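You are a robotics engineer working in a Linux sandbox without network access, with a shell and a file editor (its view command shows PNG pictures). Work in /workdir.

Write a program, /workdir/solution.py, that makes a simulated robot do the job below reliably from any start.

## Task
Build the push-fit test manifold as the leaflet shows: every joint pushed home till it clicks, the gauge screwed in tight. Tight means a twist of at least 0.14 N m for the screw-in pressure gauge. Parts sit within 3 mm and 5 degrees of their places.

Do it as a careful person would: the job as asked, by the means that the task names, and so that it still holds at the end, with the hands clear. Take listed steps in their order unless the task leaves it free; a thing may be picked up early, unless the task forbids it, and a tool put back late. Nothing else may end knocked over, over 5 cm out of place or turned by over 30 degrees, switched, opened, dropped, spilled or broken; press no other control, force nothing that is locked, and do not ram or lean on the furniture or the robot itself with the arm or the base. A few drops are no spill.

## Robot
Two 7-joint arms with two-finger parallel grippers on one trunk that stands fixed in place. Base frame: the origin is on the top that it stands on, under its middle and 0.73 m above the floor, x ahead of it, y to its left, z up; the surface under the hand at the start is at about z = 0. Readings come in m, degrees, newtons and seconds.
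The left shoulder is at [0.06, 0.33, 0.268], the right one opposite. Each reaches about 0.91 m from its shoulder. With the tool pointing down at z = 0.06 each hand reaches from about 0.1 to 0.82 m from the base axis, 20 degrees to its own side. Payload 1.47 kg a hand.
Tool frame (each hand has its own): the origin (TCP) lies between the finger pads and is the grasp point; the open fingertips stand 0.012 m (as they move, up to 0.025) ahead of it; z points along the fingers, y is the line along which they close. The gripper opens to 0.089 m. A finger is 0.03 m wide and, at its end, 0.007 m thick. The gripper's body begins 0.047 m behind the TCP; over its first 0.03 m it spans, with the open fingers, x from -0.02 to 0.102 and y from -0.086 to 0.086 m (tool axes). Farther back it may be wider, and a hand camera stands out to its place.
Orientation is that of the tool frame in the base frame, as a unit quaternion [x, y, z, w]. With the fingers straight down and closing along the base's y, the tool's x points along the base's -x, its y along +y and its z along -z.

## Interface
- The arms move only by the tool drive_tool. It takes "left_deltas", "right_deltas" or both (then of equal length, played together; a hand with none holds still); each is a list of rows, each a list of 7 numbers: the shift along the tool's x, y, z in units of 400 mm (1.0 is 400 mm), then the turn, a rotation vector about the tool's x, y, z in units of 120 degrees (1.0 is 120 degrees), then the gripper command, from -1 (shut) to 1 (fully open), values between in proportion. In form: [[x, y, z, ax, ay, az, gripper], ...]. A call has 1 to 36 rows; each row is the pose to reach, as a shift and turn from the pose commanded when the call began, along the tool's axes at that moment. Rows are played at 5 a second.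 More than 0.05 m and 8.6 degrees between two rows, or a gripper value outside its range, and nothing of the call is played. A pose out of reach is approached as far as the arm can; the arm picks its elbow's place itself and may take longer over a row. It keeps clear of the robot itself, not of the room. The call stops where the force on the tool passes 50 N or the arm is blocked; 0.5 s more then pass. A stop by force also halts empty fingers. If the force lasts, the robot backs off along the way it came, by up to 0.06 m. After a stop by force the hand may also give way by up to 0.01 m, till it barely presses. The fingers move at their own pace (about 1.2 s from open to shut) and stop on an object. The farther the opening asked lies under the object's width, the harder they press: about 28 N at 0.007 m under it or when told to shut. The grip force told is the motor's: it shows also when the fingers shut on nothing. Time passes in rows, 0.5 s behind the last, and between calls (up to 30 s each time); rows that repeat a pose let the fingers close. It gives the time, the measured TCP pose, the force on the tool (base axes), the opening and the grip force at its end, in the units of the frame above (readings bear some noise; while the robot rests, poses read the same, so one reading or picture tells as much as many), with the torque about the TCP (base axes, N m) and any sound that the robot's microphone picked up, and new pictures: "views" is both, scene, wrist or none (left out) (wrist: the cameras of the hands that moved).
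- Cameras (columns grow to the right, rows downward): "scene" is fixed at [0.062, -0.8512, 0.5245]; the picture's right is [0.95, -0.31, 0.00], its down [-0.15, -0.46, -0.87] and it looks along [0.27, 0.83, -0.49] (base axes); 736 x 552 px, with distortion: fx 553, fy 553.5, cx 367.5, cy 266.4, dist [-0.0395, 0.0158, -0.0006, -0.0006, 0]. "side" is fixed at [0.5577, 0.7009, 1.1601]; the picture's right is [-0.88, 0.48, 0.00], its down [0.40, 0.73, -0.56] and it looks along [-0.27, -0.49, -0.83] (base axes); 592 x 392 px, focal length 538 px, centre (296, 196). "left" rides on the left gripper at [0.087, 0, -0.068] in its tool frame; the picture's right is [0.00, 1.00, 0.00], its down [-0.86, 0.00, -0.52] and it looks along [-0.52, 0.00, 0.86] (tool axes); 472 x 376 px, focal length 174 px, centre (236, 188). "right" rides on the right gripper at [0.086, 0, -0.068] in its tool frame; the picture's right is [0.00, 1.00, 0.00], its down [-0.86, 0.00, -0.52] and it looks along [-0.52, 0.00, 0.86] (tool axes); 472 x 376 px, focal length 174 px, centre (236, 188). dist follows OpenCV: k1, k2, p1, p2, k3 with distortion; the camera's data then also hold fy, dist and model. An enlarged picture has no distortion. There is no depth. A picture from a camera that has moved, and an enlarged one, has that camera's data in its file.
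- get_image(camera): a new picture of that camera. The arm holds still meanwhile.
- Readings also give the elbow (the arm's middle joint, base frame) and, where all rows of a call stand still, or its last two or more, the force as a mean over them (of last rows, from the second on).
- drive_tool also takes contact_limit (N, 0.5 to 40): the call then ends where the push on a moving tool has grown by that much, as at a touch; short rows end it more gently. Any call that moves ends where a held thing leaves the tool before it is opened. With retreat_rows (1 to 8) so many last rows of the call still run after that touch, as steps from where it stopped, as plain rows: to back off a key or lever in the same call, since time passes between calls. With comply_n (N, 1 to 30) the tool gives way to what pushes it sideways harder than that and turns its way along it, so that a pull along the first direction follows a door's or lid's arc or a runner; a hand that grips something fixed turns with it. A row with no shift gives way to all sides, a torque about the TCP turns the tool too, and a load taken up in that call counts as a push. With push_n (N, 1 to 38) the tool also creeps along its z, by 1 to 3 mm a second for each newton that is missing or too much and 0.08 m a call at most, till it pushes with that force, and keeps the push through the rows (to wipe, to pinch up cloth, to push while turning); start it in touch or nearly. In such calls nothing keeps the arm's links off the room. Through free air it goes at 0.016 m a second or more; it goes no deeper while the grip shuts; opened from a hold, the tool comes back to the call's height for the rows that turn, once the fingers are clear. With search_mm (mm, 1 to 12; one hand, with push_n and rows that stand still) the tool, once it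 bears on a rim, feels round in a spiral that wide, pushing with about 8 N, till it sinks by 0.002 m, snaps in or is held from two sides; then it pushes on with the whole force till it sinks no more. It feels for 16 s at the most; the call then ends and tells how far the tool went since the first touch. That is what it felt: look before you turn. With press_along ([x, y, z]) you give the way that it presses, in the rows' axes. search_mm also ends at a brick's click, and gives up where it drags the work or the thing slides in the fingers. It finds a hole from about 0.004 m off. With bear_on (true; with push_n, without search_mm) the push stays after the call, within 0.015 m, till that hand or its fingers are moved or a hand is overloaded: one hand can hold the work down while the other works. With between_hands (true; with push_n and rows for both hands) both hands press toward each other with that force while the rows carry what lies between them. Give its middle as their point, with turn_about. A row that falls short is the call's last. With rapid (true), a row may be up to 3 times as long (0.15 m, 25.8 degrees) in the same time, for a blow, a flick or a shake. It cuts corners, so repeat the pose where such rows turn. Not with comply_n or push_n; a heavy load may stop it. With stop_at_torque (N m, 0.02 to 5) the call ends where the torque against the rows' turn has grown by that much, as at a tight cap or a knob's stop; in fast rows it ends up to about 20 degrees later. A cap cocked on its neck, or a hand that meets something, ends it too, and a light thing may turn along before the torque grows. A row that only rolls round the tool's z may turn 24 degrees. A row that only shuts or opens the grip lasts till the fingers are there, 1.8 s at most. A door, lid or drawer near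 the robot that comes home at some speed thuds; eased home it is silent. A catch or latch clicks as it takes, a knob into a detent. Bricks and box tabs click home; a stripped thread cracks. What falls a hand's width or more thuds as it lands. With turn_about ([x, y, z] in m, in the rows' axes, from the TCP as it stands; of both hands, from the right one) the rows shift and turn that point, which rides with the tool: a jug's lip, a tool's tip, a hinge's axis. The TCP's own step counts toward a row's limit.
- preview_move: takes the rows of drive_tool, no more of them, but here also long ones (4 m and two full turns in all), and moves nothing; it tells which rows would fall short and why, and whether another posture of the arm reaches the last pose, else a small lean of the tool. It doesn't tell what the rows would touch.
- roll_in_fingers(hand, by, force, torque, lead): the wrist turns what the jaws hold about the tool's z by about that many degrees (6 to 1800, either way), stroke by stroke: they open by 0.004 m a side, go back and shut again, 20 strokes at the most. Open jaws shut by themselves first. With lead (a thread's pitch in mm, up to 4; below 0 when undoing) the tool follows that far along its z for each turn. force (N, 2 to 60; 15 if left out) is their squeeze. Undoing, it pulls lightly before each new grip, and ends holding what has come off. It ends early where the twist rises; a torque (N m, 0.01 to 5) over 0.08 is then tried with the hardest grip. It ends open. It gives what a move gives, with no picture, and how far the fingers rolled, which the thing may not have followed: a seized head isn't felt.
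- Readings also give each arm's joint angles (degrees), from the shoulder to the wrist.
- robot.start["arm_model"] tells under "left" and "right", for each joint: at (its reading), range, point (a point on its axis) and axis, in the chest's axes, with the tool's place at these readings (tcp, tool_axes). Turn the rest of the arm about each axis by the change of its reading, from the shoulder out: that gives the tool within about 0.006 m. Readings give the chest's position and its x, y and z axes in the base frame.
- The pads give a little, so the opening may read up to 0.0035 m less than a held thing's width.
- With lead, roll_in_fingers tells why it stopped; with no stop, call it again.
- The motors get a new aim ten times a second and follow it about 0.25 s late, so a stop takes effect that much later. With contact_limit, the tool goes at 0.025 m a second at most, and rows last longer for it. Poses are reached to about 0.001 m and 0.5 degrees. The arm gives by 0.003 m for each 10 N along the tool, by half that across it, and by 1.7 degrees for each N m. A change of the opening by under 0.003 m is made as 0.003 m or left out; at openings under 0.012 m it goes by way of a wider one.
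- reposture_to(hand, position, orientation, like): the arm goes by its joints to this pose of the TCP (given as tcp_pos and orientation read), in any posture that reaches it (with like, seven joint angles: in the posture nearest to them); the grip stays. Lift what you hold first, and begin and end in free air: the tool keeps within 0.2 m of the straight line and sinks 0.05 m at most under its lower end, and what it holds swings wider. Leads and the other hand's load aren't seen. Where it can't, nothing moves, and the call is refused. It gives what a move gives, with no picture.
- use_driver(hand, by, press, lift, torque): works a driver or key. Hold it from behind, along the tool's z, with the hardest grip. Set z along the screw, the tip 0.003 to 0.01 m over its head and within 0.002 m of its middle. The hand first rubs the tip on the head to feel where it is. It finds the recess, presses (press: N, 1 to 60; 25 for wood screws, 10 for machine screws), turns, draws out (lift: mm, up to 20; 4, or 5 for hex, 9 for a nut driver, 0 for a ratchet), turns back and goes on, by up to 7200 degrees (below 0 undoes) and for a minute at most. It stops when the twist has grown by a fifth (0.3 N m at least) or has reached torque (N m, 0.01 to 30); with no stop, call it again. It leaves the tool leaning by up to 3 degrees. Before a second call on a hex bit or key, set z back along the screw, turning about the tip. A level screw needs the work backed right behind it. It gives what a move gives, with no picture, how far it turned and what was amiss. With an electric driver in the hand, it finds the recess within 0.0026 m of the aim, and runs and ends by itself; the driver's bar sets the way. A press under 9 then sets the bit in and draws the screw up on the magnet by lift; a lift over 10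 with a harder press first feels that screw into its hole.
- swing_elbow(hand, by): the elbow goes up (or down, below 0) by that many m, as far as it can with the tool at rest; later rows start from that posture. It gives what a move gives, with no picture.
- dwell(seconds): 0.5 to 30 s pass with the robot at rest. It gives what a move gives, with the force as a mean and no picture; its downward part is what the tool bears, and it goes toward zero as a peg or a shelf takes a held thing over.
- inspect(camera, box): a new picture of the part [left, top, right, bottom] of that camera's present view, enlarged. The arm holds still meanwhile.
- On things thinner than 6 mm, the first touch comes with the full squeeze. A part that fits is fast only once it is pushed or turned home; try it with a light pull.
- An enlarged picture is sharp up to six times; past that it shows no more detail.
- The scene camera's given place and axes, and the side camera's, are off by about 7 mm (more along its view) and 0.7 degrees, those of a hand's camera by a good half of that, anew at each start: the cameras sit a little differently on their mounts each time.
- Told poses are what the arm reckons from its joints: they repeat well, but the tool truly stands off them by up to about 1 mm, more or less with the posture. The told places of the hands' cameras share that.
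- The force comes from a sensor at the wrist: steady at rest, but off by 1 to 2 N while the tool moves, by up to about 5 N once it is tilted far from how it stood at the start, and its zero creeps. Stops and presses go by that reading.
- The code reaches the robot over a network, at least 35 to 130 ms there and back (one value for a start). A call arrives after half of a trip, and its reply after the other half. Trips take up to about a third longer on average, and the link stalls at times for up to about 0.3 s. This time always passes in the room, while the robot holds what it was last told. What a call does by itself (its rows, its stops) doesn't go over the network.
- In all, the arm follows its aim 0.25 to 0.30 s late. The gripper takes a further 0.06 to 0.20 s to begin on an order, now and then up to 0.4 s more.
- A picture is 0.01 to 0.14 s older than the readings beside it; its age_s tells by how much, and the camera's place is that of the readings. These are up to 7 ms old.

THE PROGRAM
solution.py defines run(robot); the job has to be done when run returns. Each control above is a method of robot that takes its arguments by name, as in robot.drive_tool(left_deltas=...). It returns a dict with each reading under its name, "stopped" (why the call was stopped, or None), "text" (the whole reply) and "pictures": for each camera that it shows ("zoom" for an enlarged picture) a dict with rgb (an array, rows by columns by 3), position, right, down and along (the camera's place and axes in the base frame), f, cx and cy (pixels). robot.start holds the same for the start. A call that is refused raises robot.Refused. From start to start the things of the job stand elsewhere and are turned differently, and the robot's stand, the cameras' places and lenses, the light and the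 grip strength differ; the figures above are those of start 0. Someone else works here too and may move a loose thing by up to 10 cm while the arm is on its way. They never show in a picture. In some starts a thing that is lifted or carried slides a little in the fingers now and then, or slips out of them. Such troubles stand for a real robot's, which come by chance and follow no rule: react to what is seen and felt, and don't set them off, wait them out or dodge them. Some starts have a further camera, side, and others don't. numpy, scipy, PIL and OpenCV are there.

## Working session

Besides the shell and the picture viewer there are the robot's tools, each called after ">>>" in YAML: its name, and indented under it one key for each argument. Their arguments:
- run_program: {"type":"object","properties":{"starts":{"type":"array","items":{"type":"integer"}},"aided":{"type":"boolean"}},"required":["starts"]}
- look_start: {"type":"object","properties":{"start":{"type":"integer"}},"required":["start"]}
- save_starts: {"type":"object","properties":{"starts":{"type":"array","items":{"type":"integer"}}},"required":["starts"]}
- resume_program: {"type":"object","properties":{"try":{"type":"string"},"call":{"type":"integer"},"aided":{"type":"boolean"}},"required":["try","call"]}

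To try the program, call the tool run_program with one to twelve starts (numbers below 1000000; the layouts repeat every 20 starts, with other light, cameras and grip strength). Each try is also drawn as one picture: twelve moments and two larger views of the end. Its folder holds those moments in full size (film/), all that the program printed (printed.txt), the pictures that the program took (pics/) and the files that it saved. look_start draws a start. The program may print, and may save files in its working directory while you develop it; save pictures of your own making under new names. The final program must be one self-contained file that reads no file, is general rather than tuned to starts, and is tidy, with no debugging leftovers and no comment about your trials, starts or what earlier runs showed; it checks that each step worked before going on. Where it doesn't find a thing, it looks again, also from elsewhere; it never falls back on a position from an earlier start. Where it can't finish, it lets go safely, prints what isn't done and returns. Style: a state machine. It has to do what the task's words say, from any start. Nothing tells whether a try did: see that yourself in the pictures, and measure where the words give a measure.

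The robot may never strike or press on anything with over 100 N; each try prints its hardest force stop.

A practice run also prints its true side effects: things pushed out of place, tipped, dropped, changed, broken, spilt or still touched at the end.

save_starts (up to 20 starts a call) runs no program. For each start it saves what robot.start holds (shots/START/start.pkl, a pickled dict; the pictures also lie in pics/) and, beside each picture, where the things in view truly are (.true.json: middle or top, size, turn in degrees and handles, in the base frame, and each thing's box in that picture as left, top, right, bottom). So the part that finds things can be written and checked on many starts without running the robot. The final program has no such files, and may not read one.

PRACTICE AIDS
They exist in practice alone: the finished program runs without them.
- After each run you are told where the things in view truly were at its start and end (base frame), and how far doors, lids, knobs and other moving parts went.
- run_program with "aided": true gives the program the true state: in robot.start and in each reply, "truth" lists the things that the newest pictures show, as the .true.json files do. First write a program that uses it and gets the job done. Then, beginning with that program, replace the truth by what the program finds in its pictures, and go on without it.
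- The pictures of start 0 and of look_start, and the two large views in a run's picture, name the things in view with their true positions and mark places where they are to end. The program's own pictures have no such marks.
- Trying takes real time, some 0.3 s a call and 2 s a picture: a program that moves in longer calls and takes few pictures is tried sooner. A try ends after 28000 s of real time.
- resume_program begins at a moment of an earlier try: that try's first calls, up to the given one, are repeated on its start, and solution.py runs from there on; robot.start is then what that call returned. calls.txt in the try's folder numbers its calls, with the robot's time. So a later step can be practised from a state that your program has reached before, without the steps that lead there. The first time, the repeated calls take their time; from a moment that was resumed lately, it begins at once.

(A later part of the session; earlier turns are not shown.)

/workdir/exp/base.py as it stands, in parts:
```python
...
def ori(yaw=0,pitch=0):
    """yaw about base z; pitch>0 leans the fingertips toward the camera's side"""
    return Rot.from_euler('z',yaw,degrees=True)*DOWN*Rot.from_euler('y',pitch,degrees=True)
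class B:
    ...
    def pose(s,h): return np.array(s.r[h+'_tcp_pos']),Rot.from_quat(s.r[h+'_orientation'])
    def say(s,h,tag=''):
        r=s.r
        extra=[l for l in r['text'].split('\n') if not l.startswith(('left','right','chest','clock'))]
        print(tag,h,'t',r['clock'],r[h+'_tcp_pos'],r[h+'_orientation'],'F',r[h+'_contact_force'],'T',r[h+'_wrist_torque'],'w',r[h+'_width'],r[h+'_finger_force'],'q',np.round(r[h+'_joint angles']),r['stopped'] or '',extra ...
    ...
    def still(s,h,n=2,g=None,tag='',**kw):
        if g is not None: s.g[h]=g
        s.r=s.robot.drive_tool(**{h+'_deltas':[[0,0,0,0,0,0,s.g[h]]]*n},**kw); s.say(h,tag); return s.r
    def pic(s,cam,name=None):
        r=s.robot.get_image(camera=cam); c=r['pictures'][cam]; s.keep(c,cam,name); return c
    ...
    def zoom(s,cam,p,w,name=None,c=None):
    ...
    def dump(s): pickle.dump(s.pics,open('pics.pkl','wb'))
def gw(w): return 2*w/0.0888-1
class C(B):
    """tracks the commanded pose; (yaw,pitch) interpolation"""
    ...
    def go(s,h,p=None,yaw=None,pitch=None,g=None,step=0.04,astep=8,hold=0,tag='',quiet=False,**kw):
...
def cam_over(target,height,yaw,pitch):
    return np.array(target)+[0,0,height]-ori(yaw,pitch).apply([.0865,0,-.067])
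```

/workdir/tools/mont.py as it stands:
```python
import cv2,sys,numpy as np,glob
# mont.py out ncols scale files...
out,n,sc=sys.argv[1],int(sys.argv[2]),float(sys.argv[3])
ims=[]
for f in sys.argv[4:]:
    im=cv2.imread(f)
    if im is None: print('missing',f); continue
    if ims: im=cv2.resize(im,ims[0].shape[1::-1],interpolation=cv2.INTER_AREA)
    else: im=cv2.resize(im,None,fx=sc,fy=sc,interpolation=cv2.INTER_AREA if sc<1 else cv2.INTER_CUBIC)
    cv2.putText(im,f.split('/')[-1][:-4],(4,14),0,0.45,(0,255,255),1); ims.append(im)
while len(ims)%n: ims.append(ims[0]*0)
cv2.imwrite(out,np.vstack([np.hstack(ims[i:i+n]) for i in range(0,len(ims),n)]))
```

>>> run_program:
  starts: [0]

```text
start 0: the program ran to its end; ended at 68 s after 75 calls; force stops 0; side effects: none; picture: runs/007_start0/film.png
truly, at the start (base frame, m): red-taped copper pipe middle [0.345, 0.385, 0.07], turned -90.0 degrees; blue-taped copper pipe middle [0.345, 0.325, 0.043], turned -90.0 degrees; green-taped copper pipe middle [0.265, 0.385, 0.055], turned -90.0 degrees; push-fit gauge fitting middle [0.376, -0.017, 0.013], turned -160.0 degrees; screw-in pressure gauge middle [0.425, -0.101, 0.022], turned -178.0 degrees; push-fit relief valve middle [0.221, -0.437, 0.012], turned -83.0 degrees; push-fit shut-off valve middle [0.388, -0.221, 0.016], turned 93.0 degrees; yellow-taped copper pipe middle [0.384, 0.142, 0.008], turned -45.0 degrees; push-fit stop end middle [0.091, -0.231, 0.016], turned -59.0 degrees; leaflet middle [0.551, 0.174, 0.133], turned -84.0 degrees
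truly, at the end (base frame, m): red-taped copper pipe middle [0.345, 0.385, 0.07], turned -90.0 degrees; blue-taped copper pipe middle [0.345, 0.325, 0.043], turned -90.0 degrees; green-taped copper pipe middle [0.265, 0.385, 0.055], turned -90.0 degrees; push-fit gauge fitting middle [0.376, -0.017, 0.013], turned -160.0 degrees; screw-in pressure gauge middle [0.425, -0.101, 0.022], turned -178.0 degrees; push-fit relief valve middle [0.221, -0.437, 0.012], turned -83.0 degrees; push-fit shut-off valve middle [0.388, -0.221, 0.016], turned 93.0 degrees; yellow-taped copper pipe middle [0.384, 0.142, 0.008], turned -45.0 degrees; push-fit stop end middle [0.091, -0.231, 0.016], turned -59.0 degrees; leaflet middle [0.551, 0.174, 0.133], turned -84.0 degrees
0   35   76  175  -79 -118] 
 r t 35.0 [0.2529 0.0954 0.1729] e [-0.6  0.2  0. ] [-0.01  0.01  0.06] F [0.4, -0.4, -0.1] w 0.0887 q [ 58  47  25  65 156 -86 -18] 
parts
 r t 38.3 [0.3535 0.0457 0.0959] e [0.1 0.5 0. ] [ 0.05  0.09 -0.05] F [0.3, -0.3, -0.4] w 0.0887 q [ 46  50  24  74 150 -73 -34] 
 r t 39.9 [ 0.3844 -0.0387  0.0762] e [0.4 0.4 0.2] [-0.25  0.04  0.11] F [0.2, 0.0, -0.1] w 0.0887 q [ 23  35  28  99 160 -51 -51] 
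 r t 45.2 [ 0.3582 -0.1002  0.1047] e [-0.6  0.8 -0.2] [0.21 0.07 0.14] F [-0.5, 0.2, -0.3] w 0.0887 q [   9   14   45  127  144  -39 -101] 
 r t 46.7 [ 0.449  -0.1007  0.0845] e [ 0.5  0.3 -0.5] [-0.    0.23  0.23] F [0.5, -0.4, -0.3] w 0.0887 q [   3   41   43   95  148  -57 -124] 
 r t 51.0 [ 0.399  -0.2523  0.2248] e [11.  34.9 -4.1] [ -2.52   0.37 -16.51] F [-0.2, 0.2, -0.2] w 0.0887 q [ -53   79  119  124  116  -95 -175] ['right hand out of reach, approached as far as the arm can: row 10 (row 10: joint 6, 7 at its end (1 is at the shoulder); short by 0.003 m and 1.0 degr']
 r t 52.6 [ 0.3974 -0.2578  0.0946] e [ 9.4 29.4 -4.3] [ -2.83   0.54 -16.59] F [0.0, 0.7, -0.4] w 0.0887 q [ -59   85  103  136  101  -83 -175] 
 r t 54.1 [ 0.4226 -0.1733  0.0708] e [34.6 24.2 -8.2] [ -2.68   0.08 -16.51] F [0.2, -0.1, -0.3] w 0.0887 q [ -29   73   88  117  105  -83 -168] 
 r t 57.2 [ 0.2817 -0.3085  0.2133] e [ 60.7 194.7 -11.6] [ -9.04   1.34 -16.4 ] F [-0.1, -0.3, -0.2] w 0.0887 q [ -74   74  129  146  131  -90 -173] ["right hand out of reach, approached as far as the arm can: row 6 (row 6: the arm would meet the robot's body; short by 0.032 m and 1.0 degrees)"]
 r t 58.1 [ 0.2819 -0.3084  0.2134] e [ 60.9 194.8 118.5] [ -9.04   1.5  -16.38] F [0.2, 0.0, -0.4] w 0.0887 q [ -74   74  129  146  131  -90 -173] ["right hand out of reach, approached as far as the arm can: row 1 (row 1: the arm would meet the robot's body; short by 0.033 m and 0.0 degrees)"]
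 r t 59.6 [ 0.3063 -0.227   0.1804] e [ 85.3 186.5 105.4] [ -9.12   0.98 -16.52] F [0.4, -0.4, -0.1] w 0.0887 q [ -45   56  107  135  128  -85 -162] 
 r t 65.5 [0.1703 0.0052 0.1744] e [145.5 236.2  75.5] [ -9.     1.26 -16.27] F [0.2, -0.3, -0.5] w 0.0887 q [-74 -21 150 106 176 -65 -86] 
 r t 66.9 [ 0.2468 -0.0213  0.1571] e [132.3 209.7  78.1] [ -9.67  -2.53 -16.12] F [0.8, -0.5, -0.4] w 0.0887 q [-111  -20  172  106  176  -62 -100] ['right hand out of reach, approached as far as the arm can: row 3 (row 3: joint 3, 5 at its end (1 is at the shoulder); short by 0.009 m and 4.0 degree']
```

```bash
cd /workdir; head -18 runs/007*/printed.txt | cut -c1-130; python3 tools/ba.py runs/007_start0/pics.pkl | cut -c1-100; cd runs/007*; python3 ../../tools/mont.py ../../view/a.png 4 1 fit_*.png gauge_*.png valve_*.png relief_*.png stop_*.png
```

```text
None
tracking
 r t 3.8 [0.2644 0.0504 0.2499] e [-0.6  0.4 -0.1] [-0.11 -0.11 -0.11] F [0.0, 0.0, 0.0] w 0.0887 q [  46   -8   15  122    2   66
 r t 4.6 [0.2647 0.05   0.2102] e [-0.3  0.   0.2] [-0.11  0.   -0.11] F [0.2, 0.1, -0.5] w 0.0887 q [  46   -6   16  127    2   5
 r t 6.1 [0.2642 0.05   0.2104] e [-0.8  0.   0.4] [ 0.11 -0.11 -0.11] F [0.3, -0.4, 0.0] w 0.0887 q [  46   -6   16  127    2   5
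 r t 7.5 [0.2647 0.0507 0.1997] e [-0.3  0.7 -0.3] [ 0.    0.   -0.11] F [0.1, 0.0, -0.4] w 0.0887 q [  46   -6   16  128    2   5
[0.0003, 0, 0] r t 8.3 [0.2647 0.0506 0.1998] e [-0.6  0.6 -0.2] [ 0.11 -0.11 -0.11] F [-0.1, 0.1, -0.3] w 0.0887 q [  46   -6   1
[0.0006, 0, 0] r t 9.1 [0.2657 0.0502 0.2   ] e [0.1 0.2 0. ] [ 0.11 -0.11 -0.11] F [0.0, -0.2, -0.2] w 0.0887 q [  46   -6   16  
[0.001, 0, 0] r t 9.9 [0.2656 0.0503 0.2   ] e [-0.4  0.3  0. ] [ 0.11 -0.11 -0.11] F [0.0, -0.1, -0.3] w 0.0887 q [  46   -6   16
[0.002, 0, 0] r t 10.8 [0.2666 0.0502 0.1997] e [-0.4  0.2 -0.3] [ 0.11 -0.11 -0.11] F [0.2, -0.1, -0.1] w 0.0887 q [  46   -5   1
[0.0015, 0, 0] r t 11.6 [0.2665 0.0502 0.1997] e [ 0.   0.2 -0.3] [ 0.11 -0.11 -0.11] F [0.2, -0.1, -0.1] w 0.0887 q [  46   -5   
[0.001, 0, 0] r t 12.4 [0.2657 0.0504 0.1998] e [-0.3  0.4 -0.2] [ 0.11 -0.11 -0.11] F [0.1, 0.1, -0.2] w 0.0887 q [  46   -6   16
[0, 0, 0] r t 13.2 [0.2645 0.0508 0.2   ] e [-0.5  0.8  0. ] [ 0.11 -0.11 -0.11] F [0.2, -0.2, -0.2] w 0.0887 q [  46   -6   16  1
[0, 0.0005, 0] r t 14.0 [0.2645 0.0507 0.2   ] e [-0.5  0.2  0. ] [ 0.11 -0.11 -0.11] F [0.2, -0.3, -0.3] w 0.0887 q [  46   -6   
[0, 0.001, 0] r t 14.9 [0.265  0.0517 0.1996] e [ 0.   0.7 -0.4] [ 0.    0.   -0.11] F [0.2, 0.0, -0.5] w 0.0887 q [  46   -5   16
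[0, 0, 0] r t 15.7 [0.2648 0.0508 0.1997] e [-0.2  0.8 -0.3] [ 0.11 -0.11 -0.11] F [0.1, -0.2, -0.4] w 0.0887 q [  46   -6   16  1
[0, 0, -0.005] r t 16.5 [0.2645 0.0507 0.1954] e [-0.5  0.7  0.4] [ 0.    0.   -0.11] F [0.4, 0.2, 0.0] w 0.0887 q [  46   -5   16
[0, 0, -0.01] r t 17.3 [0.2645 0.0507 0.1898] e [-0.5  0.7 -0.2] [ 0.   -0.11 -0.11] F [0.1, 0.0, -0.1] w 0.0887 q [  46   -5   16
50 ['blue_dot', 'blue_ring', 'green_dot', 'green_ring', 'red_dot', 'red_ring']
cam 0 rms mm 2.2880418715879833 med 0.978151144945102 [0. 0. 0.] [0. 0. 0.]
cam 1 rms mm 0.1762711936498777 med 0.10795496298434515 [ 1.8133 -2.0403 -5.2769] [ 0.3324 -0.4281 -
    blue_dot [0.234  0.1451 0.0201] [0.0097 0.014  0.0139 0.0142 0.0131 0.009  0.0136 0.0132]
    blue_ring [0.265  0.1453 0.0711] [0.0189 0.0209 0.0163 0.0201 0.0191 0.0212 0.0159 0.02   0.0201
    green_dot [ 0.2344 -0.0441  0.0192] [0.0101 0.014  0.0138 0.0137 0.0104 0.0145 0.0138 0.0103 0.0
    green_ring [ 0.2654 -0.0446  0.07  ] [0.019  0.0209 0.0157 0.0201 0.0178 0.0207 0.0199 0.0216 0.
    red_dot [0.2342 0.0506 0.0198] [0.0117 0.011 ]
    red_ring [0.2655 0.0504 0.0695] [0.0198 0.0181 0.0199 0.019  0.0203 0.0199]
tcp 0 rms mm 2.2037697092324047 med 0.9805692543854507 [0. 0. 0.] [0. 0. 0.]
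tcp 1 rms mm 0.19548738631105853 med 0.12688828590136975 [ 1.8618 -2.2106 -6.462 ] [ 0.2193 -0.4445 
    blue_dot [0.2343 0.1451 0.0205] [0.0097 0.014  0.0138 0.0142 0.0131 0.009  0.0135 0.0131]
    blue_ring [0.2654 0.1456 0.0711] [0.0189 0.0209 0.0163 0.0202 0.0191 0.0211 0.0159 0.02   0.0201
    green_dot [ 0.2345 -0.0442  0.02  ] [0.0101 0.0139 0.0138 0.0137 0.0104 0.0144 0.0138 0.0103 0.0
    green_ring [ 0.2656 -0.045   0.0701] [0.019  0.0209 0.0157 0.0201 0.0178 0.0207 0.0199 0.0216 0.
    red_dot [0.2346 0.0504 0.0221] [0.0116 0.0109]
    red_ring [0.2658 0.0504 0.07  ] [0.0197 0.0181 0.0199 0.0189 0.0202 0.0198]
```

View /workdir/view/a.png

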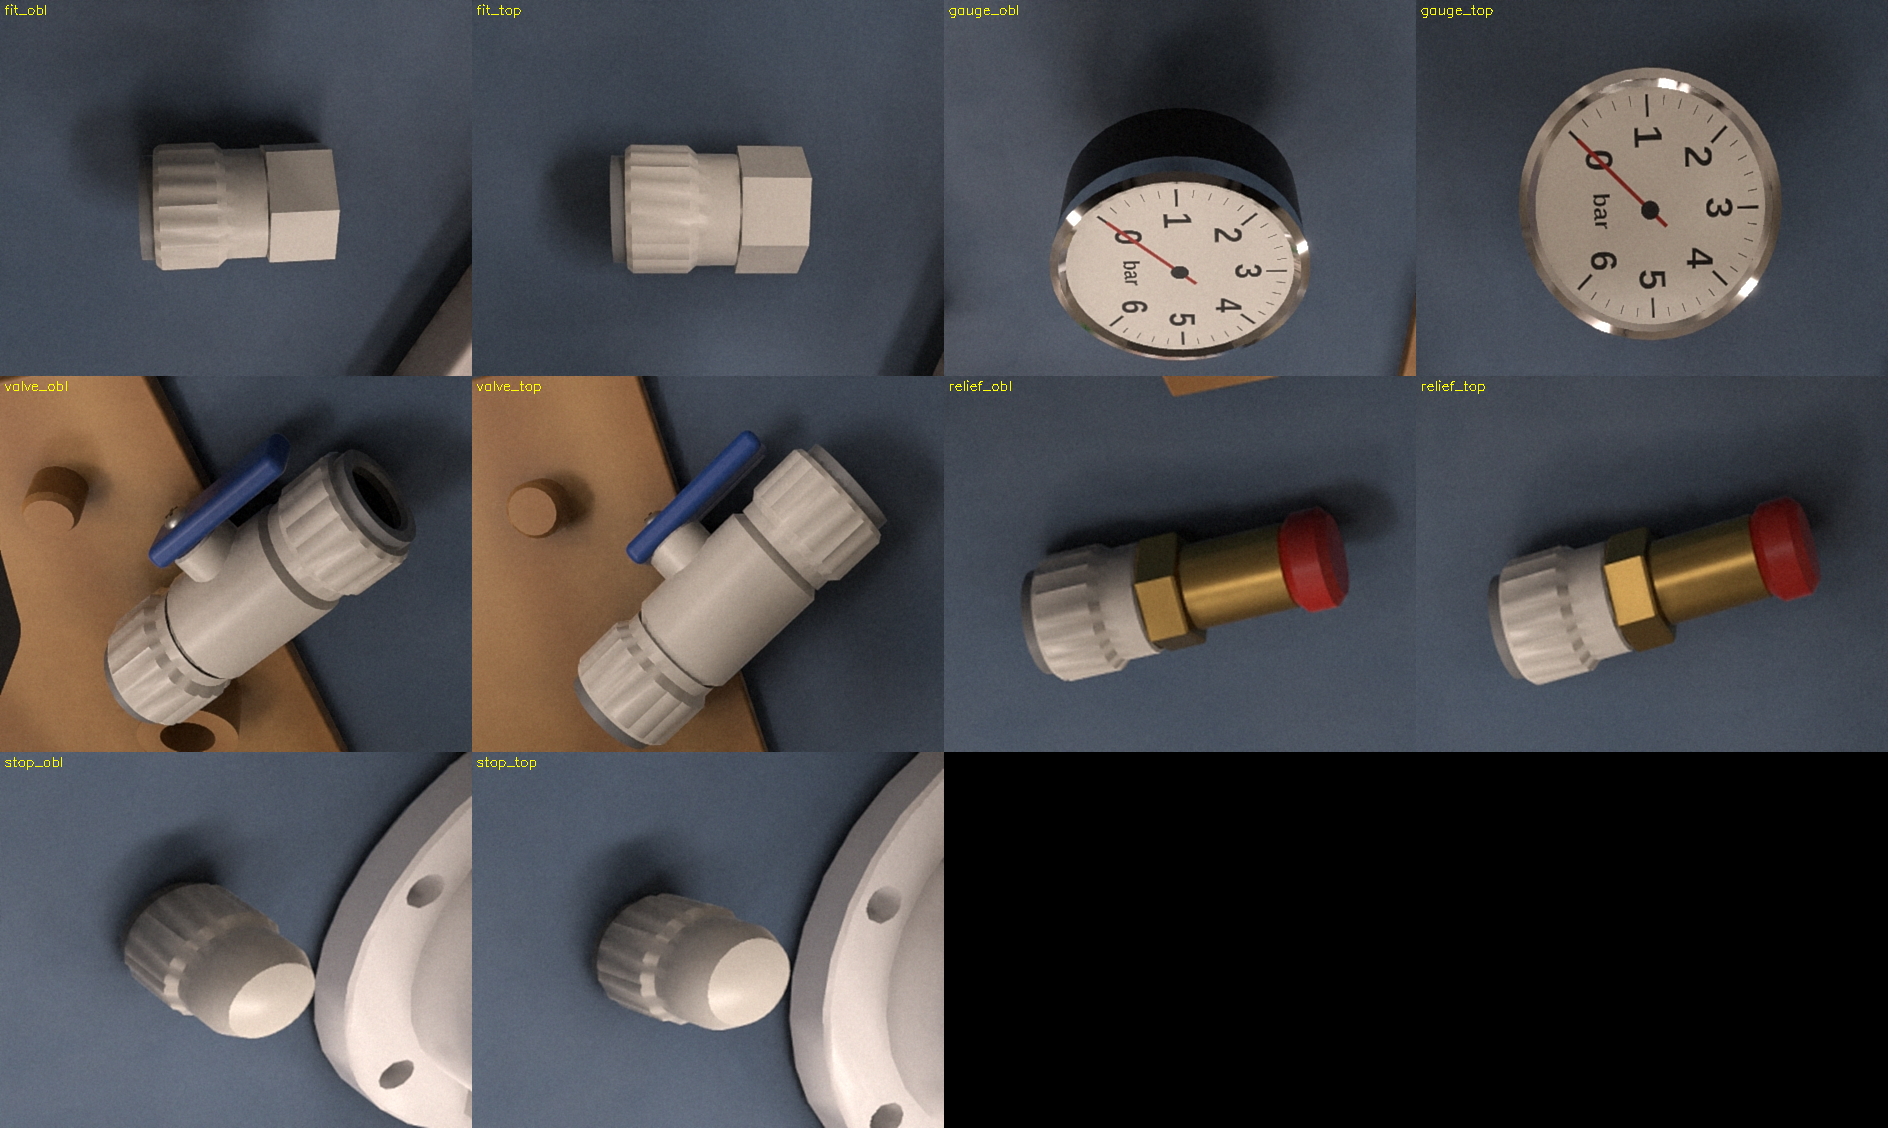

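```bash
cd /workdir; sed -n '19,28p' runs/007*/printed.txt | cut -c1-260; cat > exp/kin.py <<'E'
class Kin:
    def __init__(s,start,h):
        m=start['arm_model'][h]; o=np.array(start['chest position'])
        s.q0=np.radians(m['at']); s.pt=np.array(m['point'])+o; s.ax=np.array(m['axis']); s.ax/=np.linalg.norm(s.ax,axis=1)[:,None]
        s.tcp=np.array(m['tcp'])+o; s.R=Rot.from_matrix(np.array(m['tool_axes']).T).as_matrix(); s.lim=np.radians(m['range'])
    def fk(s,q):
        R=np.eye(3); t=np.zeros(3); P=[];A=[]
        for i in range(7):
            p=R@s.pt[i]+t; a=R@s.ax[i]; P.append(p);A.append(a)
            Q=Rot.from_rotvec(a*(q[i]-s.q0[i])).as_matrix(); R=Q@R; t=Q@(t-p)+p
        return R@s.tcp+t,R@s.R,np.array(P),np.array(A)
    def ik(s,q,p,R,it=30,null=None):
        q=q.copy()
        for _ in range(it):
            x,Rx,P,A=s.fk(q); e=np.r_[p-x,Rot.from_matrix(R@Rx.T).as_rotvec()*.3]
            J=np.r_[np.cross(A,x-P).T,A.T*.3]; Ji=J.T@np.linalg.inv(J@J.T+1e-5*np.eye(6))
            d=Ji@e
            if null is not None: d+=(np.eye(7)-Ji@J)@null(q)
            q=np.clip(q+d/max(1,abs(d).max()/.3),*s.lim.T)
            if abs(d).max()<1e-4: break
        return q,np.linalg.norm(e)
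E
cat > tools/k1.py <<'E'
exec(open('exp/base.py').read()); exec(open('exp/kin.py').read())
st=pickle.load(open('shots/0/start.pkl','rb'))
K=Kin(st,'right')
print(K.fk(np.zeros(7)))
KL=Kin(st,'left'); print(KL.fk(np.zeros(7)))
M=np.array([0.265,0.05,0.06]); q=K.q0; p0=np.array(st['right_tcp_pos']); y0=t0=0
seq=[(np.array([.265,.05,.19]),0,0)]+[(cam_over(M+off,ht,yaw,pitch),yaw,pitch) for yaw,pitch,off,ht in [(0,20,[-.02,0,0],.17),(0,0,[-.08,0,0],.25),(-90,20,[0,0,0],.2),(-90,45,[0,-0.03,0],.2),(-180,20,[0,0,0],.17),(-180,-20,[.12,0,0],.17),(-260,15,[0,-0.02,0],.2)]]
for p,y,t in seq:
    for k in np.linspace(0,1,30)[1:]: q,e=K.ik(q,p0+(p-p0)*k,ori(y0+(y-y0)*k,t0+(t-t0)*k).as_matrix())
    p0,y0,t0=p,y,t; print(p,y,t,np.round(np.degrees(q)))
E
python3 tools/k1.py
```

```text
calib
 r t 18.7 [0.3034 0.0504 0.1371] e [ 0.   0.4 -0.4] [ 0.13 -0.19  0.09] F [0.7, -0.4, -0.4] w 0.0887 q [  40   12   11  117   14   64 -137] 
 r t 20.5 [0.2709 0.0505 0.2434] e [-0.6  0.5  0.4] [0.   0.23 0.23] F [0.5, 0.0, -0.5] w 0.0887 q [  44   -7   16  122    2   65 -121] 
 r t 24.0 [ 0.2654 -0.0085  0.1673] e [ 0.4 -0.1 -0.2] [-0.05  0.07  0.09] F [0.1, 0.3, 0.0] w 0.0887 q [ 38 -23  16 154  32  36 -61] 
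 r t 25.9 [0.2652 0.0067 0.1518] e [0.2 0.5 0.3] [-0.03 -0.04 -0.11] F [-0.8, 0.3, 0.1] w 0.0887 q [  58  -20   -4  160   87   24 -115] 
 r t 29.4 [0.2057 0.0507 0.1376] e [-0.9  0.7  0.1] [-0.27 -0.04  0.19] F [-0.3, 0.0, -0.2] w 0.0887 q [ 81  20   4 111 152 -51 -78] 
 r t 31.5 [0.2808 0.0502 0.1965] e [-0.   0.2 -0.1] [ 0.04 -0.19  0.23] F [0.5, -0.5, 0.2] w 0.0887 q [  31   40   35   76  175  -79 -118] 
 r t 35.0 [0.2529 0.0954 0.1729] e [-0.6  0.2  0. ] [-0.01  0.01  0.06] F [0.4, -0.4, -0.1] w 0.0887 q [ 58  47  25  65 156 -86 -18] 
parts
 r t 38.3 [0.3535 0.0457 0.0959] e [0.1 0.5 0. ] [ 0.05  0.09 -0.05] F [0.3, -0.3, -0.4] w 0.0887 q [ 46  50  24  74 150 -73 -34] 
(array([-0.0411, -0.3301,  1.1501]), array([[-1.    ,  0.    ,  0.    ],
       [-0.    , -1.    , -0.0001],
       [ 0.    , -0.0001,  1.    ]]), array([[ 0.0601, -0.33  ,  0.2679],
       [ 0.0601, -0.33  ,  0.2679],
       [ 0.0601, -0.3301,  0.5609],
       [ 0.1126, -0.33  ,  0.5609],
       [ 0.0351, -0.33  ,  0.9033],
       [ 0.0351, -0.33  ,  0.9033],
       [-0.041 , -0.3301,  1.0003]]), array([[ 0.    ,  0.    ,  1.    ],
       [ 0.    ,  1.    ,  0.    ],
       [-0.0001, -0.    ,  1.    ],
       [ 0.0001,  1.    ,  0.    ],
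       [-0.0001, -0.0001,  1.    ],
       [ 0.    ,  1.    ,  0.0001],
       [ 0.    , -0.0001,  1.    ]]))
(array([-0.0409,  0.3299,  1.1502]), array([[-1.    ,  0.0001, -0.    ],
       [-0.0001, -1.    ,  0.0001],
       [-0.    ,  0.0001,  1.    ]]), array([[ 0.0601,  0.33  ,  0.2679],
       [ 0.0601,  0.33  ,  0.2679],
       [ 0.0601,  0.33  ,  0.5609],
       [ 0.1126,  0.33  ,  0.5609],
       [ 0.0351,  0.33  ,  0.9034],
       [ 0.0351,  0.33  ,  0.9034],
       [-0.0409,  0.3299,  1.0004]]), array([[ 0.    ,  0.    , -1.    ],
       [ 0.0001,  1.    ,  0.    ],
       [-0.0001, -0.    , -1.    ],
       [-0.    ,  1.    , -0.    ],
       [-0.0001, -0.    , -1.    ],
       [-0.0001,  1.    , -0.0001],
       [ 0.    , -0.0001, -1.    ]]))
[0.265 0.05  0.19 ] 0 0 [  46.   -5.   15.  129.    2.   56. -120.]
[0.3034 0.05   0.1375] 0 20 [  40.   12.   10.  117.   15.   65. -137.]
[0.2715 0.05   0.243 ] 0 0 [  46.   -7.   15.  122.    2.   65. -121.]
[ 0.265  -0.0084  0.1675] -90 20 [ 39. -23.  15. 154.  31.  35. -60.]
[0.265  0.0062 0.1515] -90 45 [  58.  -20.   -4.  160.   87.   23. -115.]
[0.2066 0.05   0.1375] -180 20 [ 87.  19.  -3. 111. 155. -50. -80.]
[0.2808 0.05   0.1966] -180 -20 [  30.   40.   36.   76.  175.  -79. -117.]
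[0.2535 0.0952 0.1729] -260 15 [ 64.  46.  11.  64. 165. -84. -24.]
```

```bash
cd /workdir; python3 tools/ba.py runs/007_start0/pics.pkl | grep "cam 1"; cat > tools/rect.py <<'E'
import pickle,numpy as np,cv2
from scipy.spatial.transform import Rotation as Rot
np.set_printoptions(precision=4,suppress=True,linewidth=200)
def cam(c,t=(1.8133,-2.0403,-5.2769),r=(0.3324,-0.4281,-0.2)):
    Rc=np.array([c['right'],c['down'],c['along']]).T
    return c['position']+Rc@np.array(t)/1000,Rc@Rot.from_rotvec(r,degrees=True).as_matrix()
def ray(c,uv,**k):
    p,R=cam(c,**k); return p,R@np.array([(uv[0]+.5-c['cx'])/c['f'],(uv[1]+.5-c['cy'])/c['f'],1])
def onz(c,uv,z,**k):
    p,d=ray(c,uv,**k); return p+d*(z-p[2])/d[2]
def rect(c,A,B,L=80,W=26,S=9,**k):
    p,R=cam(c,**k); a=(B-A)/np.linalg.norm(B-A); n=np.cross(a,A-p); n/=np.linalg.norm(n)
    s,t=np.meshgrid(np.arange(-5*S,L*S)/S,np.arange(-W*S,W*S)/S)
    X=(A+s[...,None]*a/1000+t[...,None]*n/1000-p)@R
    im=cv2.remap(c['rgb'][:,:,::-1],(c['cx']-.5+c['f']*X[...,0]/X[...,2]).astype('f4'),(c['cy']-.5+c['f']*X[...,1]/X[...,2]).astype('f4'),cv2.INTER_CUBIC)
    for x in range(0,L,5):
        cv2.line(im,((x+5)*S,0),((x+5)*S,2*W*S),(0,255,255) if x%10==0 else (0,140,140),1); cv2.putText(im,str(x),((x+5)*S+2,12),0,.4,(0,255,255))
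    for y in range(-W//5*5+5,W,5):
        cv2.line(im,(0,(y+W)*S),(9999,(y+W)*S),(0,255,255) if y%10==0 else (0,140,140),1); cv2.putText(im,str(y),(2,(y+W)*S-2),0,.4,(0,255,255))
    print('cam s,rho',(p-A)@a,np.linalg.norm(np.cross(p-A,a)),A,a)
    return im
if __name__=='__main__':
    P={c['name']:c for c in pickle.load(open('runs/007_start0/pics.pkl','rb'))}
    o=[]
    for n,u0,z0,u1,z1 in [('fit_top',(141,209),.0145,(333,210),.0112),('valve_top',(132,337),.0195,(376,112),.012),('relief_top',(85,256),.0138,(390,171),.011)]:
        c=P[n]; o.append(rect(c,onz(c,u0,z0),onz(c,u1,z1)))
    c=P['stop_obl']; o.append(rect(c,onz(c,(272,243),.031)-[0,0,.031],onz(c,(272,243),.031)))
    cv2.imwrite('view/a.png',np.vstack([np.hstack(o[:2]),np.hstack(o[2:])]))
E
python3 tools/rect.py
```

```text
cam 1 rms mm 0.1762711936498777 med 0.10795496298434515 [ 1.8133 -2.0403 -5.2769] [ 0.3324 -0.4281 -0.415 ]
cam s,rho 0.008300631991125802 0.17450101797774398 [ 0.3946 -0.0098  0.0145] [-0.9387 -0.3357 -0.0781]
cam s,rho 0.06499312867476068 0.17226981538157216 [ 0.3555 -0.2423  0.0195] [ 0.8967  0.4312 -0.1004]
cam s,rho 0.11519694377968792 0.35124458431901673 [ 0.1846 -0.4383  0.0138] [ 0.9989  0.0212 -0.0407]
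cam s,rho 0.23339573652999998 0.30426574681937485 [ 0.0953 -0.2272  0.    ] [0. 0. 1.]
```

View /workdir/view/a.png

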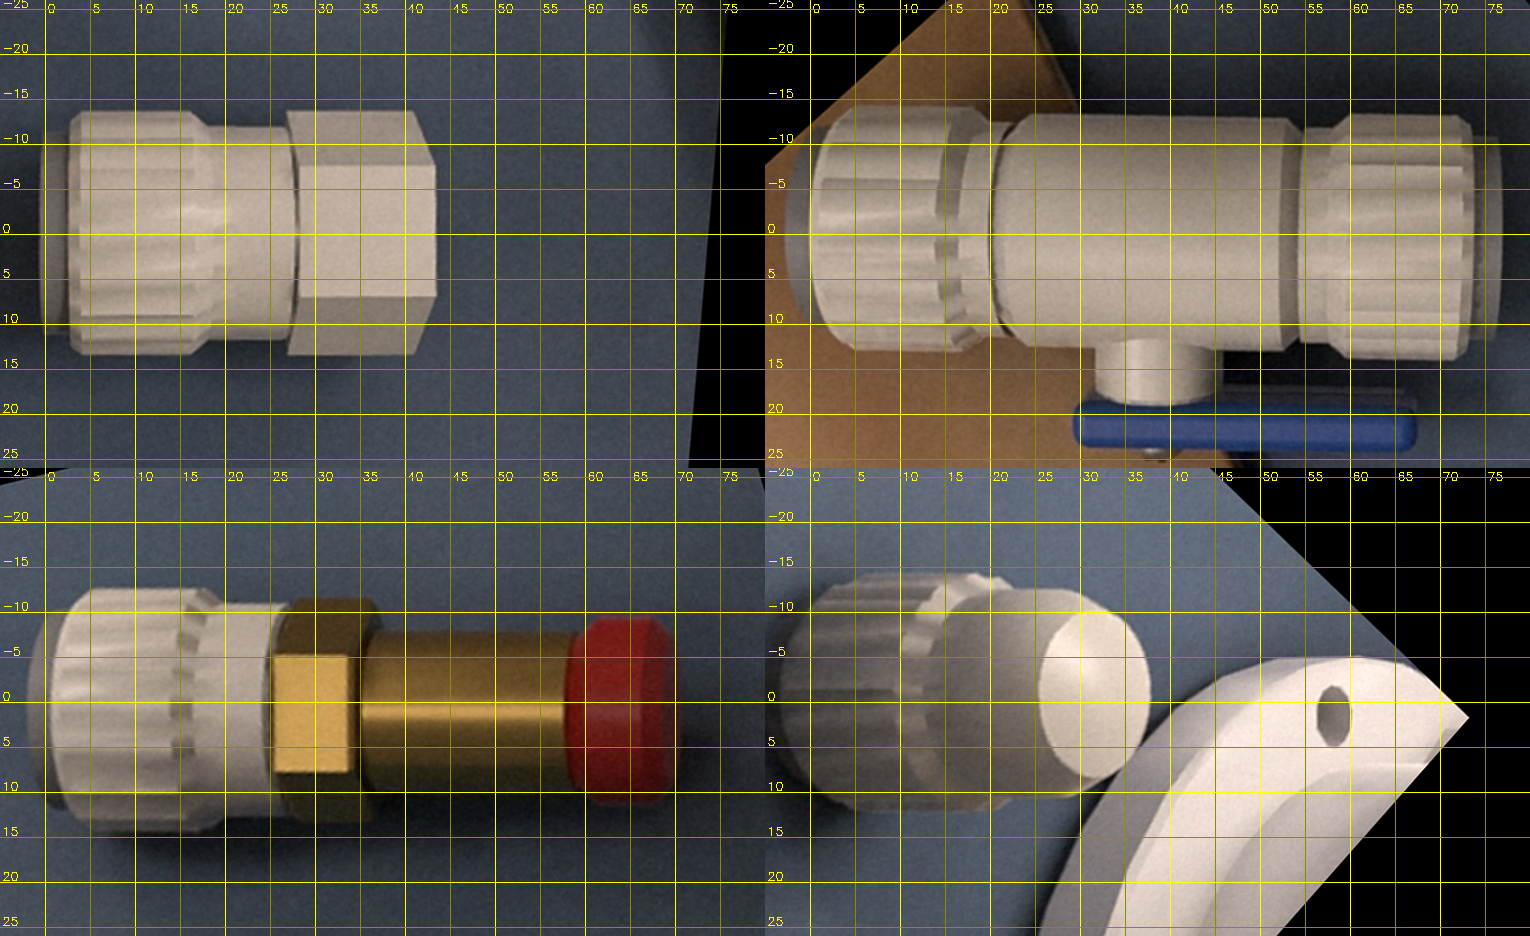

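```bash
cd /workdir; cat > tools/c1.py <<'E'
import pickle,numpy as np,cv2
ims=[]
for s in range(20):
    d=pickle.load(open(f'shots/{s}/start.pkl','rb')); o=[]
    for h in ('left','right'):
        im=d['pictures'][h]['rgb'].astype(float)+2
        u=np.log(im[...,0]/im[...,1]); v=np.log(im[...,2]/im[...,1])
        m=(v-u>0.15)&(im[...,1]>30); m[200:]=0
        body=np.median(im[345:372,190:280].reshape(-1,3),0)
        t=np.median(im[m],0)
        o.append(f"table {t.astype(int)} uv {np.median(u[m]):.2f} {np.median(v[m]):.2f} body {body.astype(int)} {np.log(body[0]/body[1]):.2f} {np.log(body[2]/body[1]):.2f}")
    if s%2==0: print(s,*o,sep=' | ')
    ims.append(d['pictures']['right']['rgb'][:230,:,::-1])
cv2.imwrite('view/a.png',np.vstack([np.hstack(ims[i:i+4]) for i in range(0,20,4)]))
for c in pickle.load(open('runs/007_start0/pics.pkl','rb'))[::3]:
    im=c['rgb'].astype(float)+2;u=np.log(im[...,0]/im[...,1]); v=np.log(im[...,2]/im[...,1]);m=(v-u>0.15)&(im[...,1]>30)
    print(c['name'],np.median(im[m],0),np.median(u[m]).round(2),np.median(v[m]).round(2))
E
python3 tools/c1.py
```

```text
0 | table [71 79 94] uv -0.11 0.17 body [166 152 148] 0.09 -0.03 | table [77 86 99] uv -0.11 0.14 body [197 181 172] 0.08 -0.05
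2 | table [ 85  95 110] uv -0.11 0.15 body [189 175 170] 0.08 -0.03 | table [ 75  90 107] uv -0.17 0.18 body [185 180 178] 0.03 -0.01
4 | table [ 81  88 103] uv -0.09 0.15 body [190 173 167] 0.09 -0.04 | table [ 77  86 101] uv -0.11 0.16 body [205 189 181] 0.08 -0.04
6 | table [63 76 86] uv -0.18 0.12 body [151 149 140] 0.01 -0.06 | table [83 92 99] uv -0.11 0.07 body [200 184 164] 0.08 -0.12
8 | table [66 73 81] uv -0.09 0.10 body [135 123 112] 0.09 -0.09 | table [71 82 94] uv -0.15 0.13 body [165 158 149] 0.04 -0.06
10 | table [ 89 103 123] uv -0.14 0.18 body [198 191 190] 0.04 -0.01 | table [68 81 98] uv -0.18 0.19 body [116 111 105] 0.04 -0.06
12 | table [ 95 113 133] uv -0.17 0.16 body [196 192 185] 0.02 -0.04 | table [69 81 99] uv -0.15 0.19 body [187 179 180] 0.04 0.01
14 | table [73 84 95] uv -0.14 0.12 body [122 114 100] 0.07 -0.13 | table [ 78  94 109] uv -0.18 0.15 body [116 115 111] 0.01 -0.04
16 | table [ 79  89 104] uv -0.12 0.15 body [165 153 148] 0.08 -0.03 | table [ 87 103 122] uv -0.17 0.17 body [206 202 199] 0.02 -0.01
18 | table [ 81  99 123] uv -0.20 0.23 body [184 185 188] -0.01 0.02 | table [ 60  79 103] uv -0.28 0.27 body [104 109 110] -0.05 0.01
w0 [ 85.  94. 109.] -0.1 0.14
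w1 [ 84.  94. 109.] -0.11 0.14
w2 [ 94. 103. 119.] -0.1 0.14
w3 [ 86.  95. 110.] -0.1 0.14
w4 [73. 81. 94.] -0.1 0.14
w5 [ 91. 100. 115.] -0.09 0.13
w6 [ 86.  94. 108.] -0.1 0.14
fit_top [65. 72. 83.] -0.1 0.14
gauge_obl [74. 81. 92.] -0.08 0.12
relief_top [69. 75. 85.] -0.1 0.13
stop_obl [ 88.  98. 112.] -0.1 0.13
```

View /workdir/view/a.png

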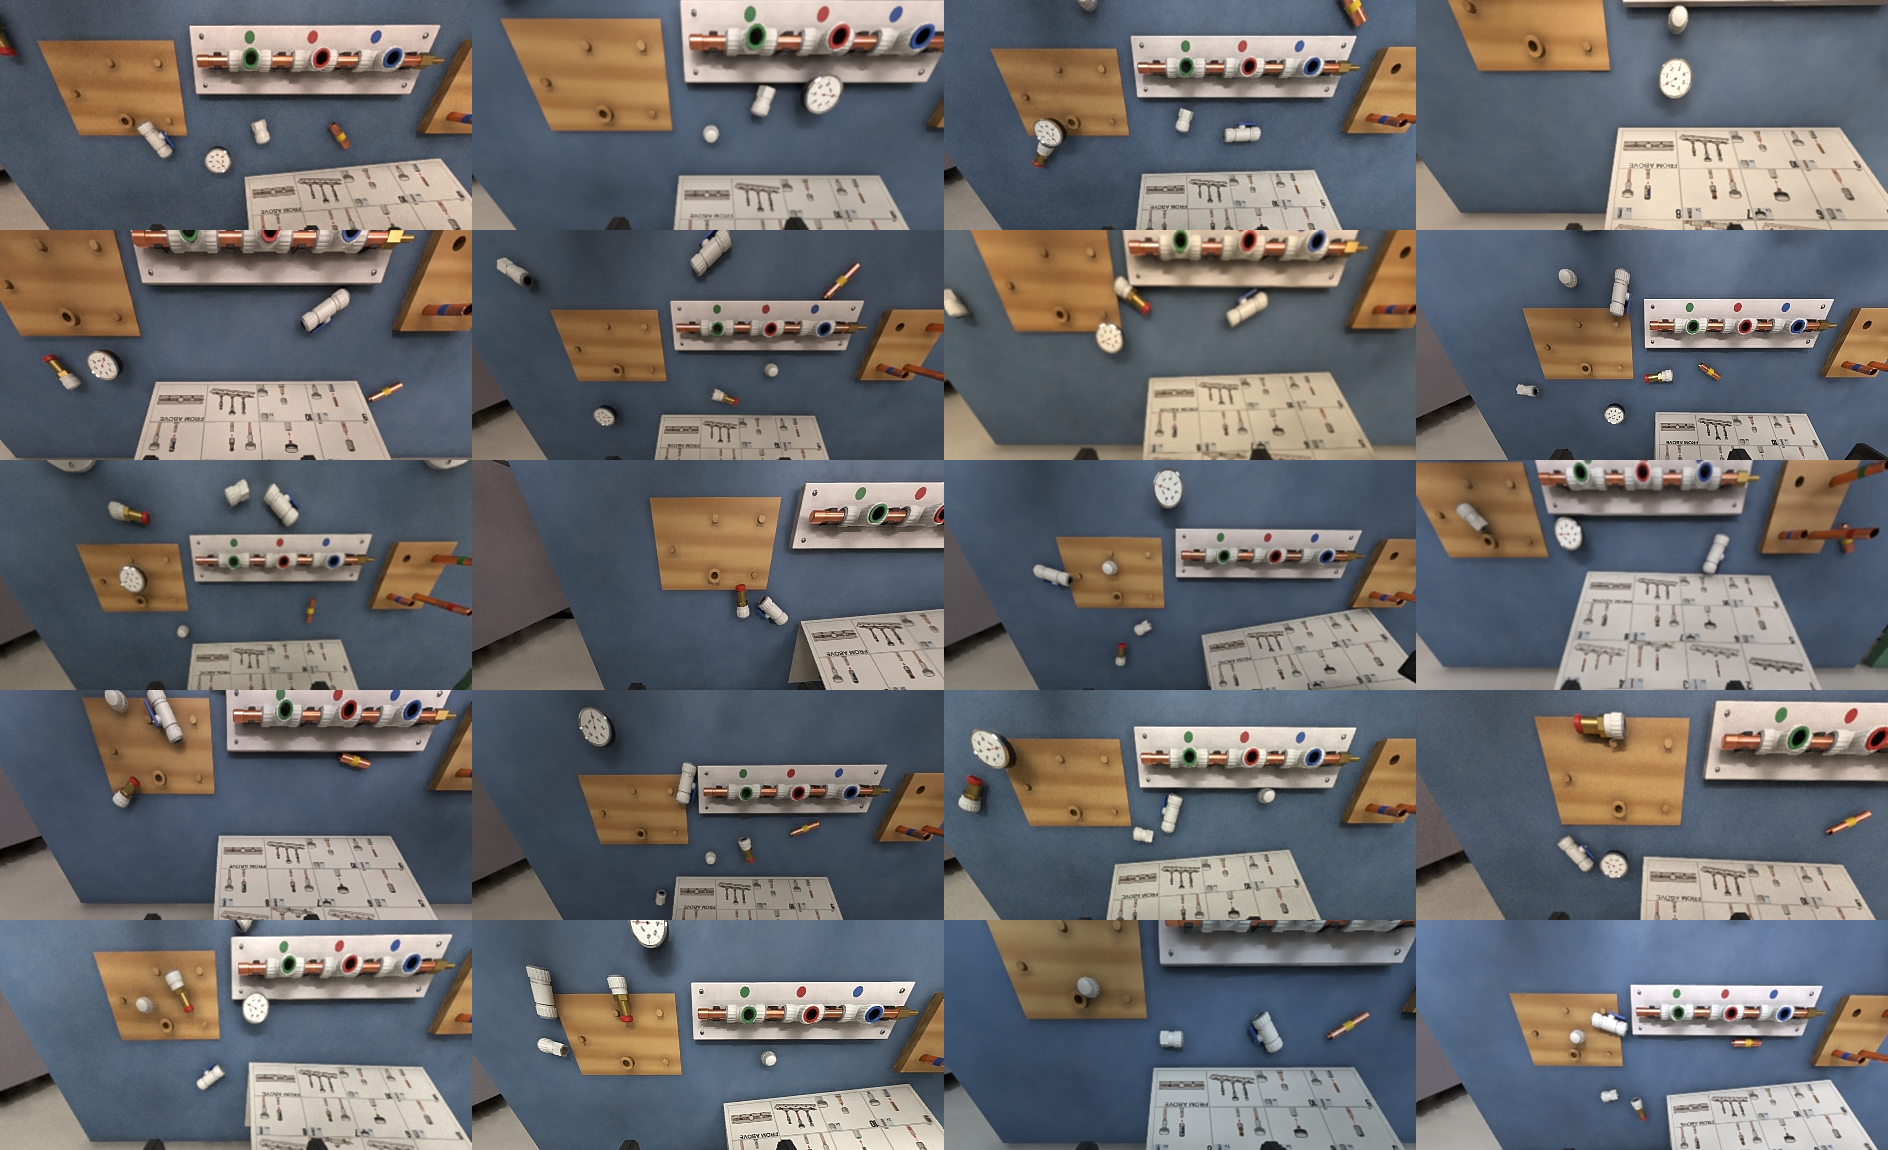

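```bash
cd /workdir; cat > exp/e4.py <<'E'
import time
def run(robot):
    b=C(robot)
    # the right gripper as the left camera sees it
    b.go('left',[0.30,0.25,0.33],0,0,quiet=True)
    b.go('right',[0.33,-0.22,0.25],-90,0,hold=1)
    b.go('left',[0.33,0.12,0.33],-90+360-360,0,quiet=True) if 0 else None
    b.go('left',[0.33,0.10,0.36],-80,-45,hold=1)
    c=[0.33,-0.22,0.32]
    b.zoom('left',c,0.16,'g_open')
    b.still('right',1,g=gw(0.03)); b.zoom('left',c,0.16,'g_30')
    b.go('right',None,-180,0,hold=1); b.zoom('left',c,0.16,'g_side')
    b.go('right',None,-90,0,g=1,quiet=True)
    b.go('left',[0.30,0.45,0.33],0,0,quiet=True)
    for i,(p,yaw) in enumerate([([.33,-.33,.42],-45),([.28,-0.02,.42],0),([.2,0.0,.42],-90),([.33,.2,.42],0)]):
        b.go('right',cam_over(p,0,yaw,25),yaw,25,hold=1); b.pic('right',f's{i}')
        for j,q in enumerate([[[.27,-.3,0],[.1,-.33,0]],[[.03,0,.03],[.265,.05,.02]],[[.03,0,.03],[.27,-.3,0]],[[.3,.35,.02],[.265,.05,.02]]][i]):
            b.zoom('right',q,0.2 if q[1]==.05 else 0.15,f's{i}_{j}')
    b.go('right',cam_over([.33,-.3,.3],0,-45,15),-45,15,hold=1)
    for w in (0.0888,0.06,0.04,0.02):
        b.still('right',1,g=gw(w)); p,R=b.pose('right'); b.zoom('right',p,0.065,f'f{int(w*1000)}')
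    # reposture
    for p,yaw,like in [([.35,-.1,.33],-180,[40,-10,0,120,0,70,40]),([.35,-.4,.33],-300,[-14,-20,0,130,0,70,106]),([.35,-.1,.33],-180,[40,20,0,100,179,-80,-140]),([.35,-.1,.33],-180,[80,-30,-50,120,-20,80,40])]:
        t=b.r['clock']
        try:
            b.r=robot.reposture_to(hand='right',position=p,orientation=ori(yaw).as_quat().tolist(),like=like); b.say('right',f'repost {b.r["clock"]-t:.1f}')
        except robot.Refused as e: print('refused',e)
    r=robot.preview_move(right_deltas=[[0,0,0.3,0,0,0,1],[-0.6,-0.4,0.6,0,0,0,1],[-0.7,-0.5,0.75,0,0,0,1]]); print(r)
    r=robot.preview_move(right_deltas=[[0,0,0.3,0,0,0,1]]); print(r)
    b.dump()
E
sed -i 's/-80,-45,hold=1/100-180+180-180+180,-45,hold=1/' exp/e4.py; sed -i 's/100-180+180-180+180/270/' exp/e4.py; grep -n "270" exp/e4.py; cat exp/base.py exp/e4.py > solution.py
```

```text
8:    b.go('left',[0.33,0.10,0.36],270,-45,hold=1)
```

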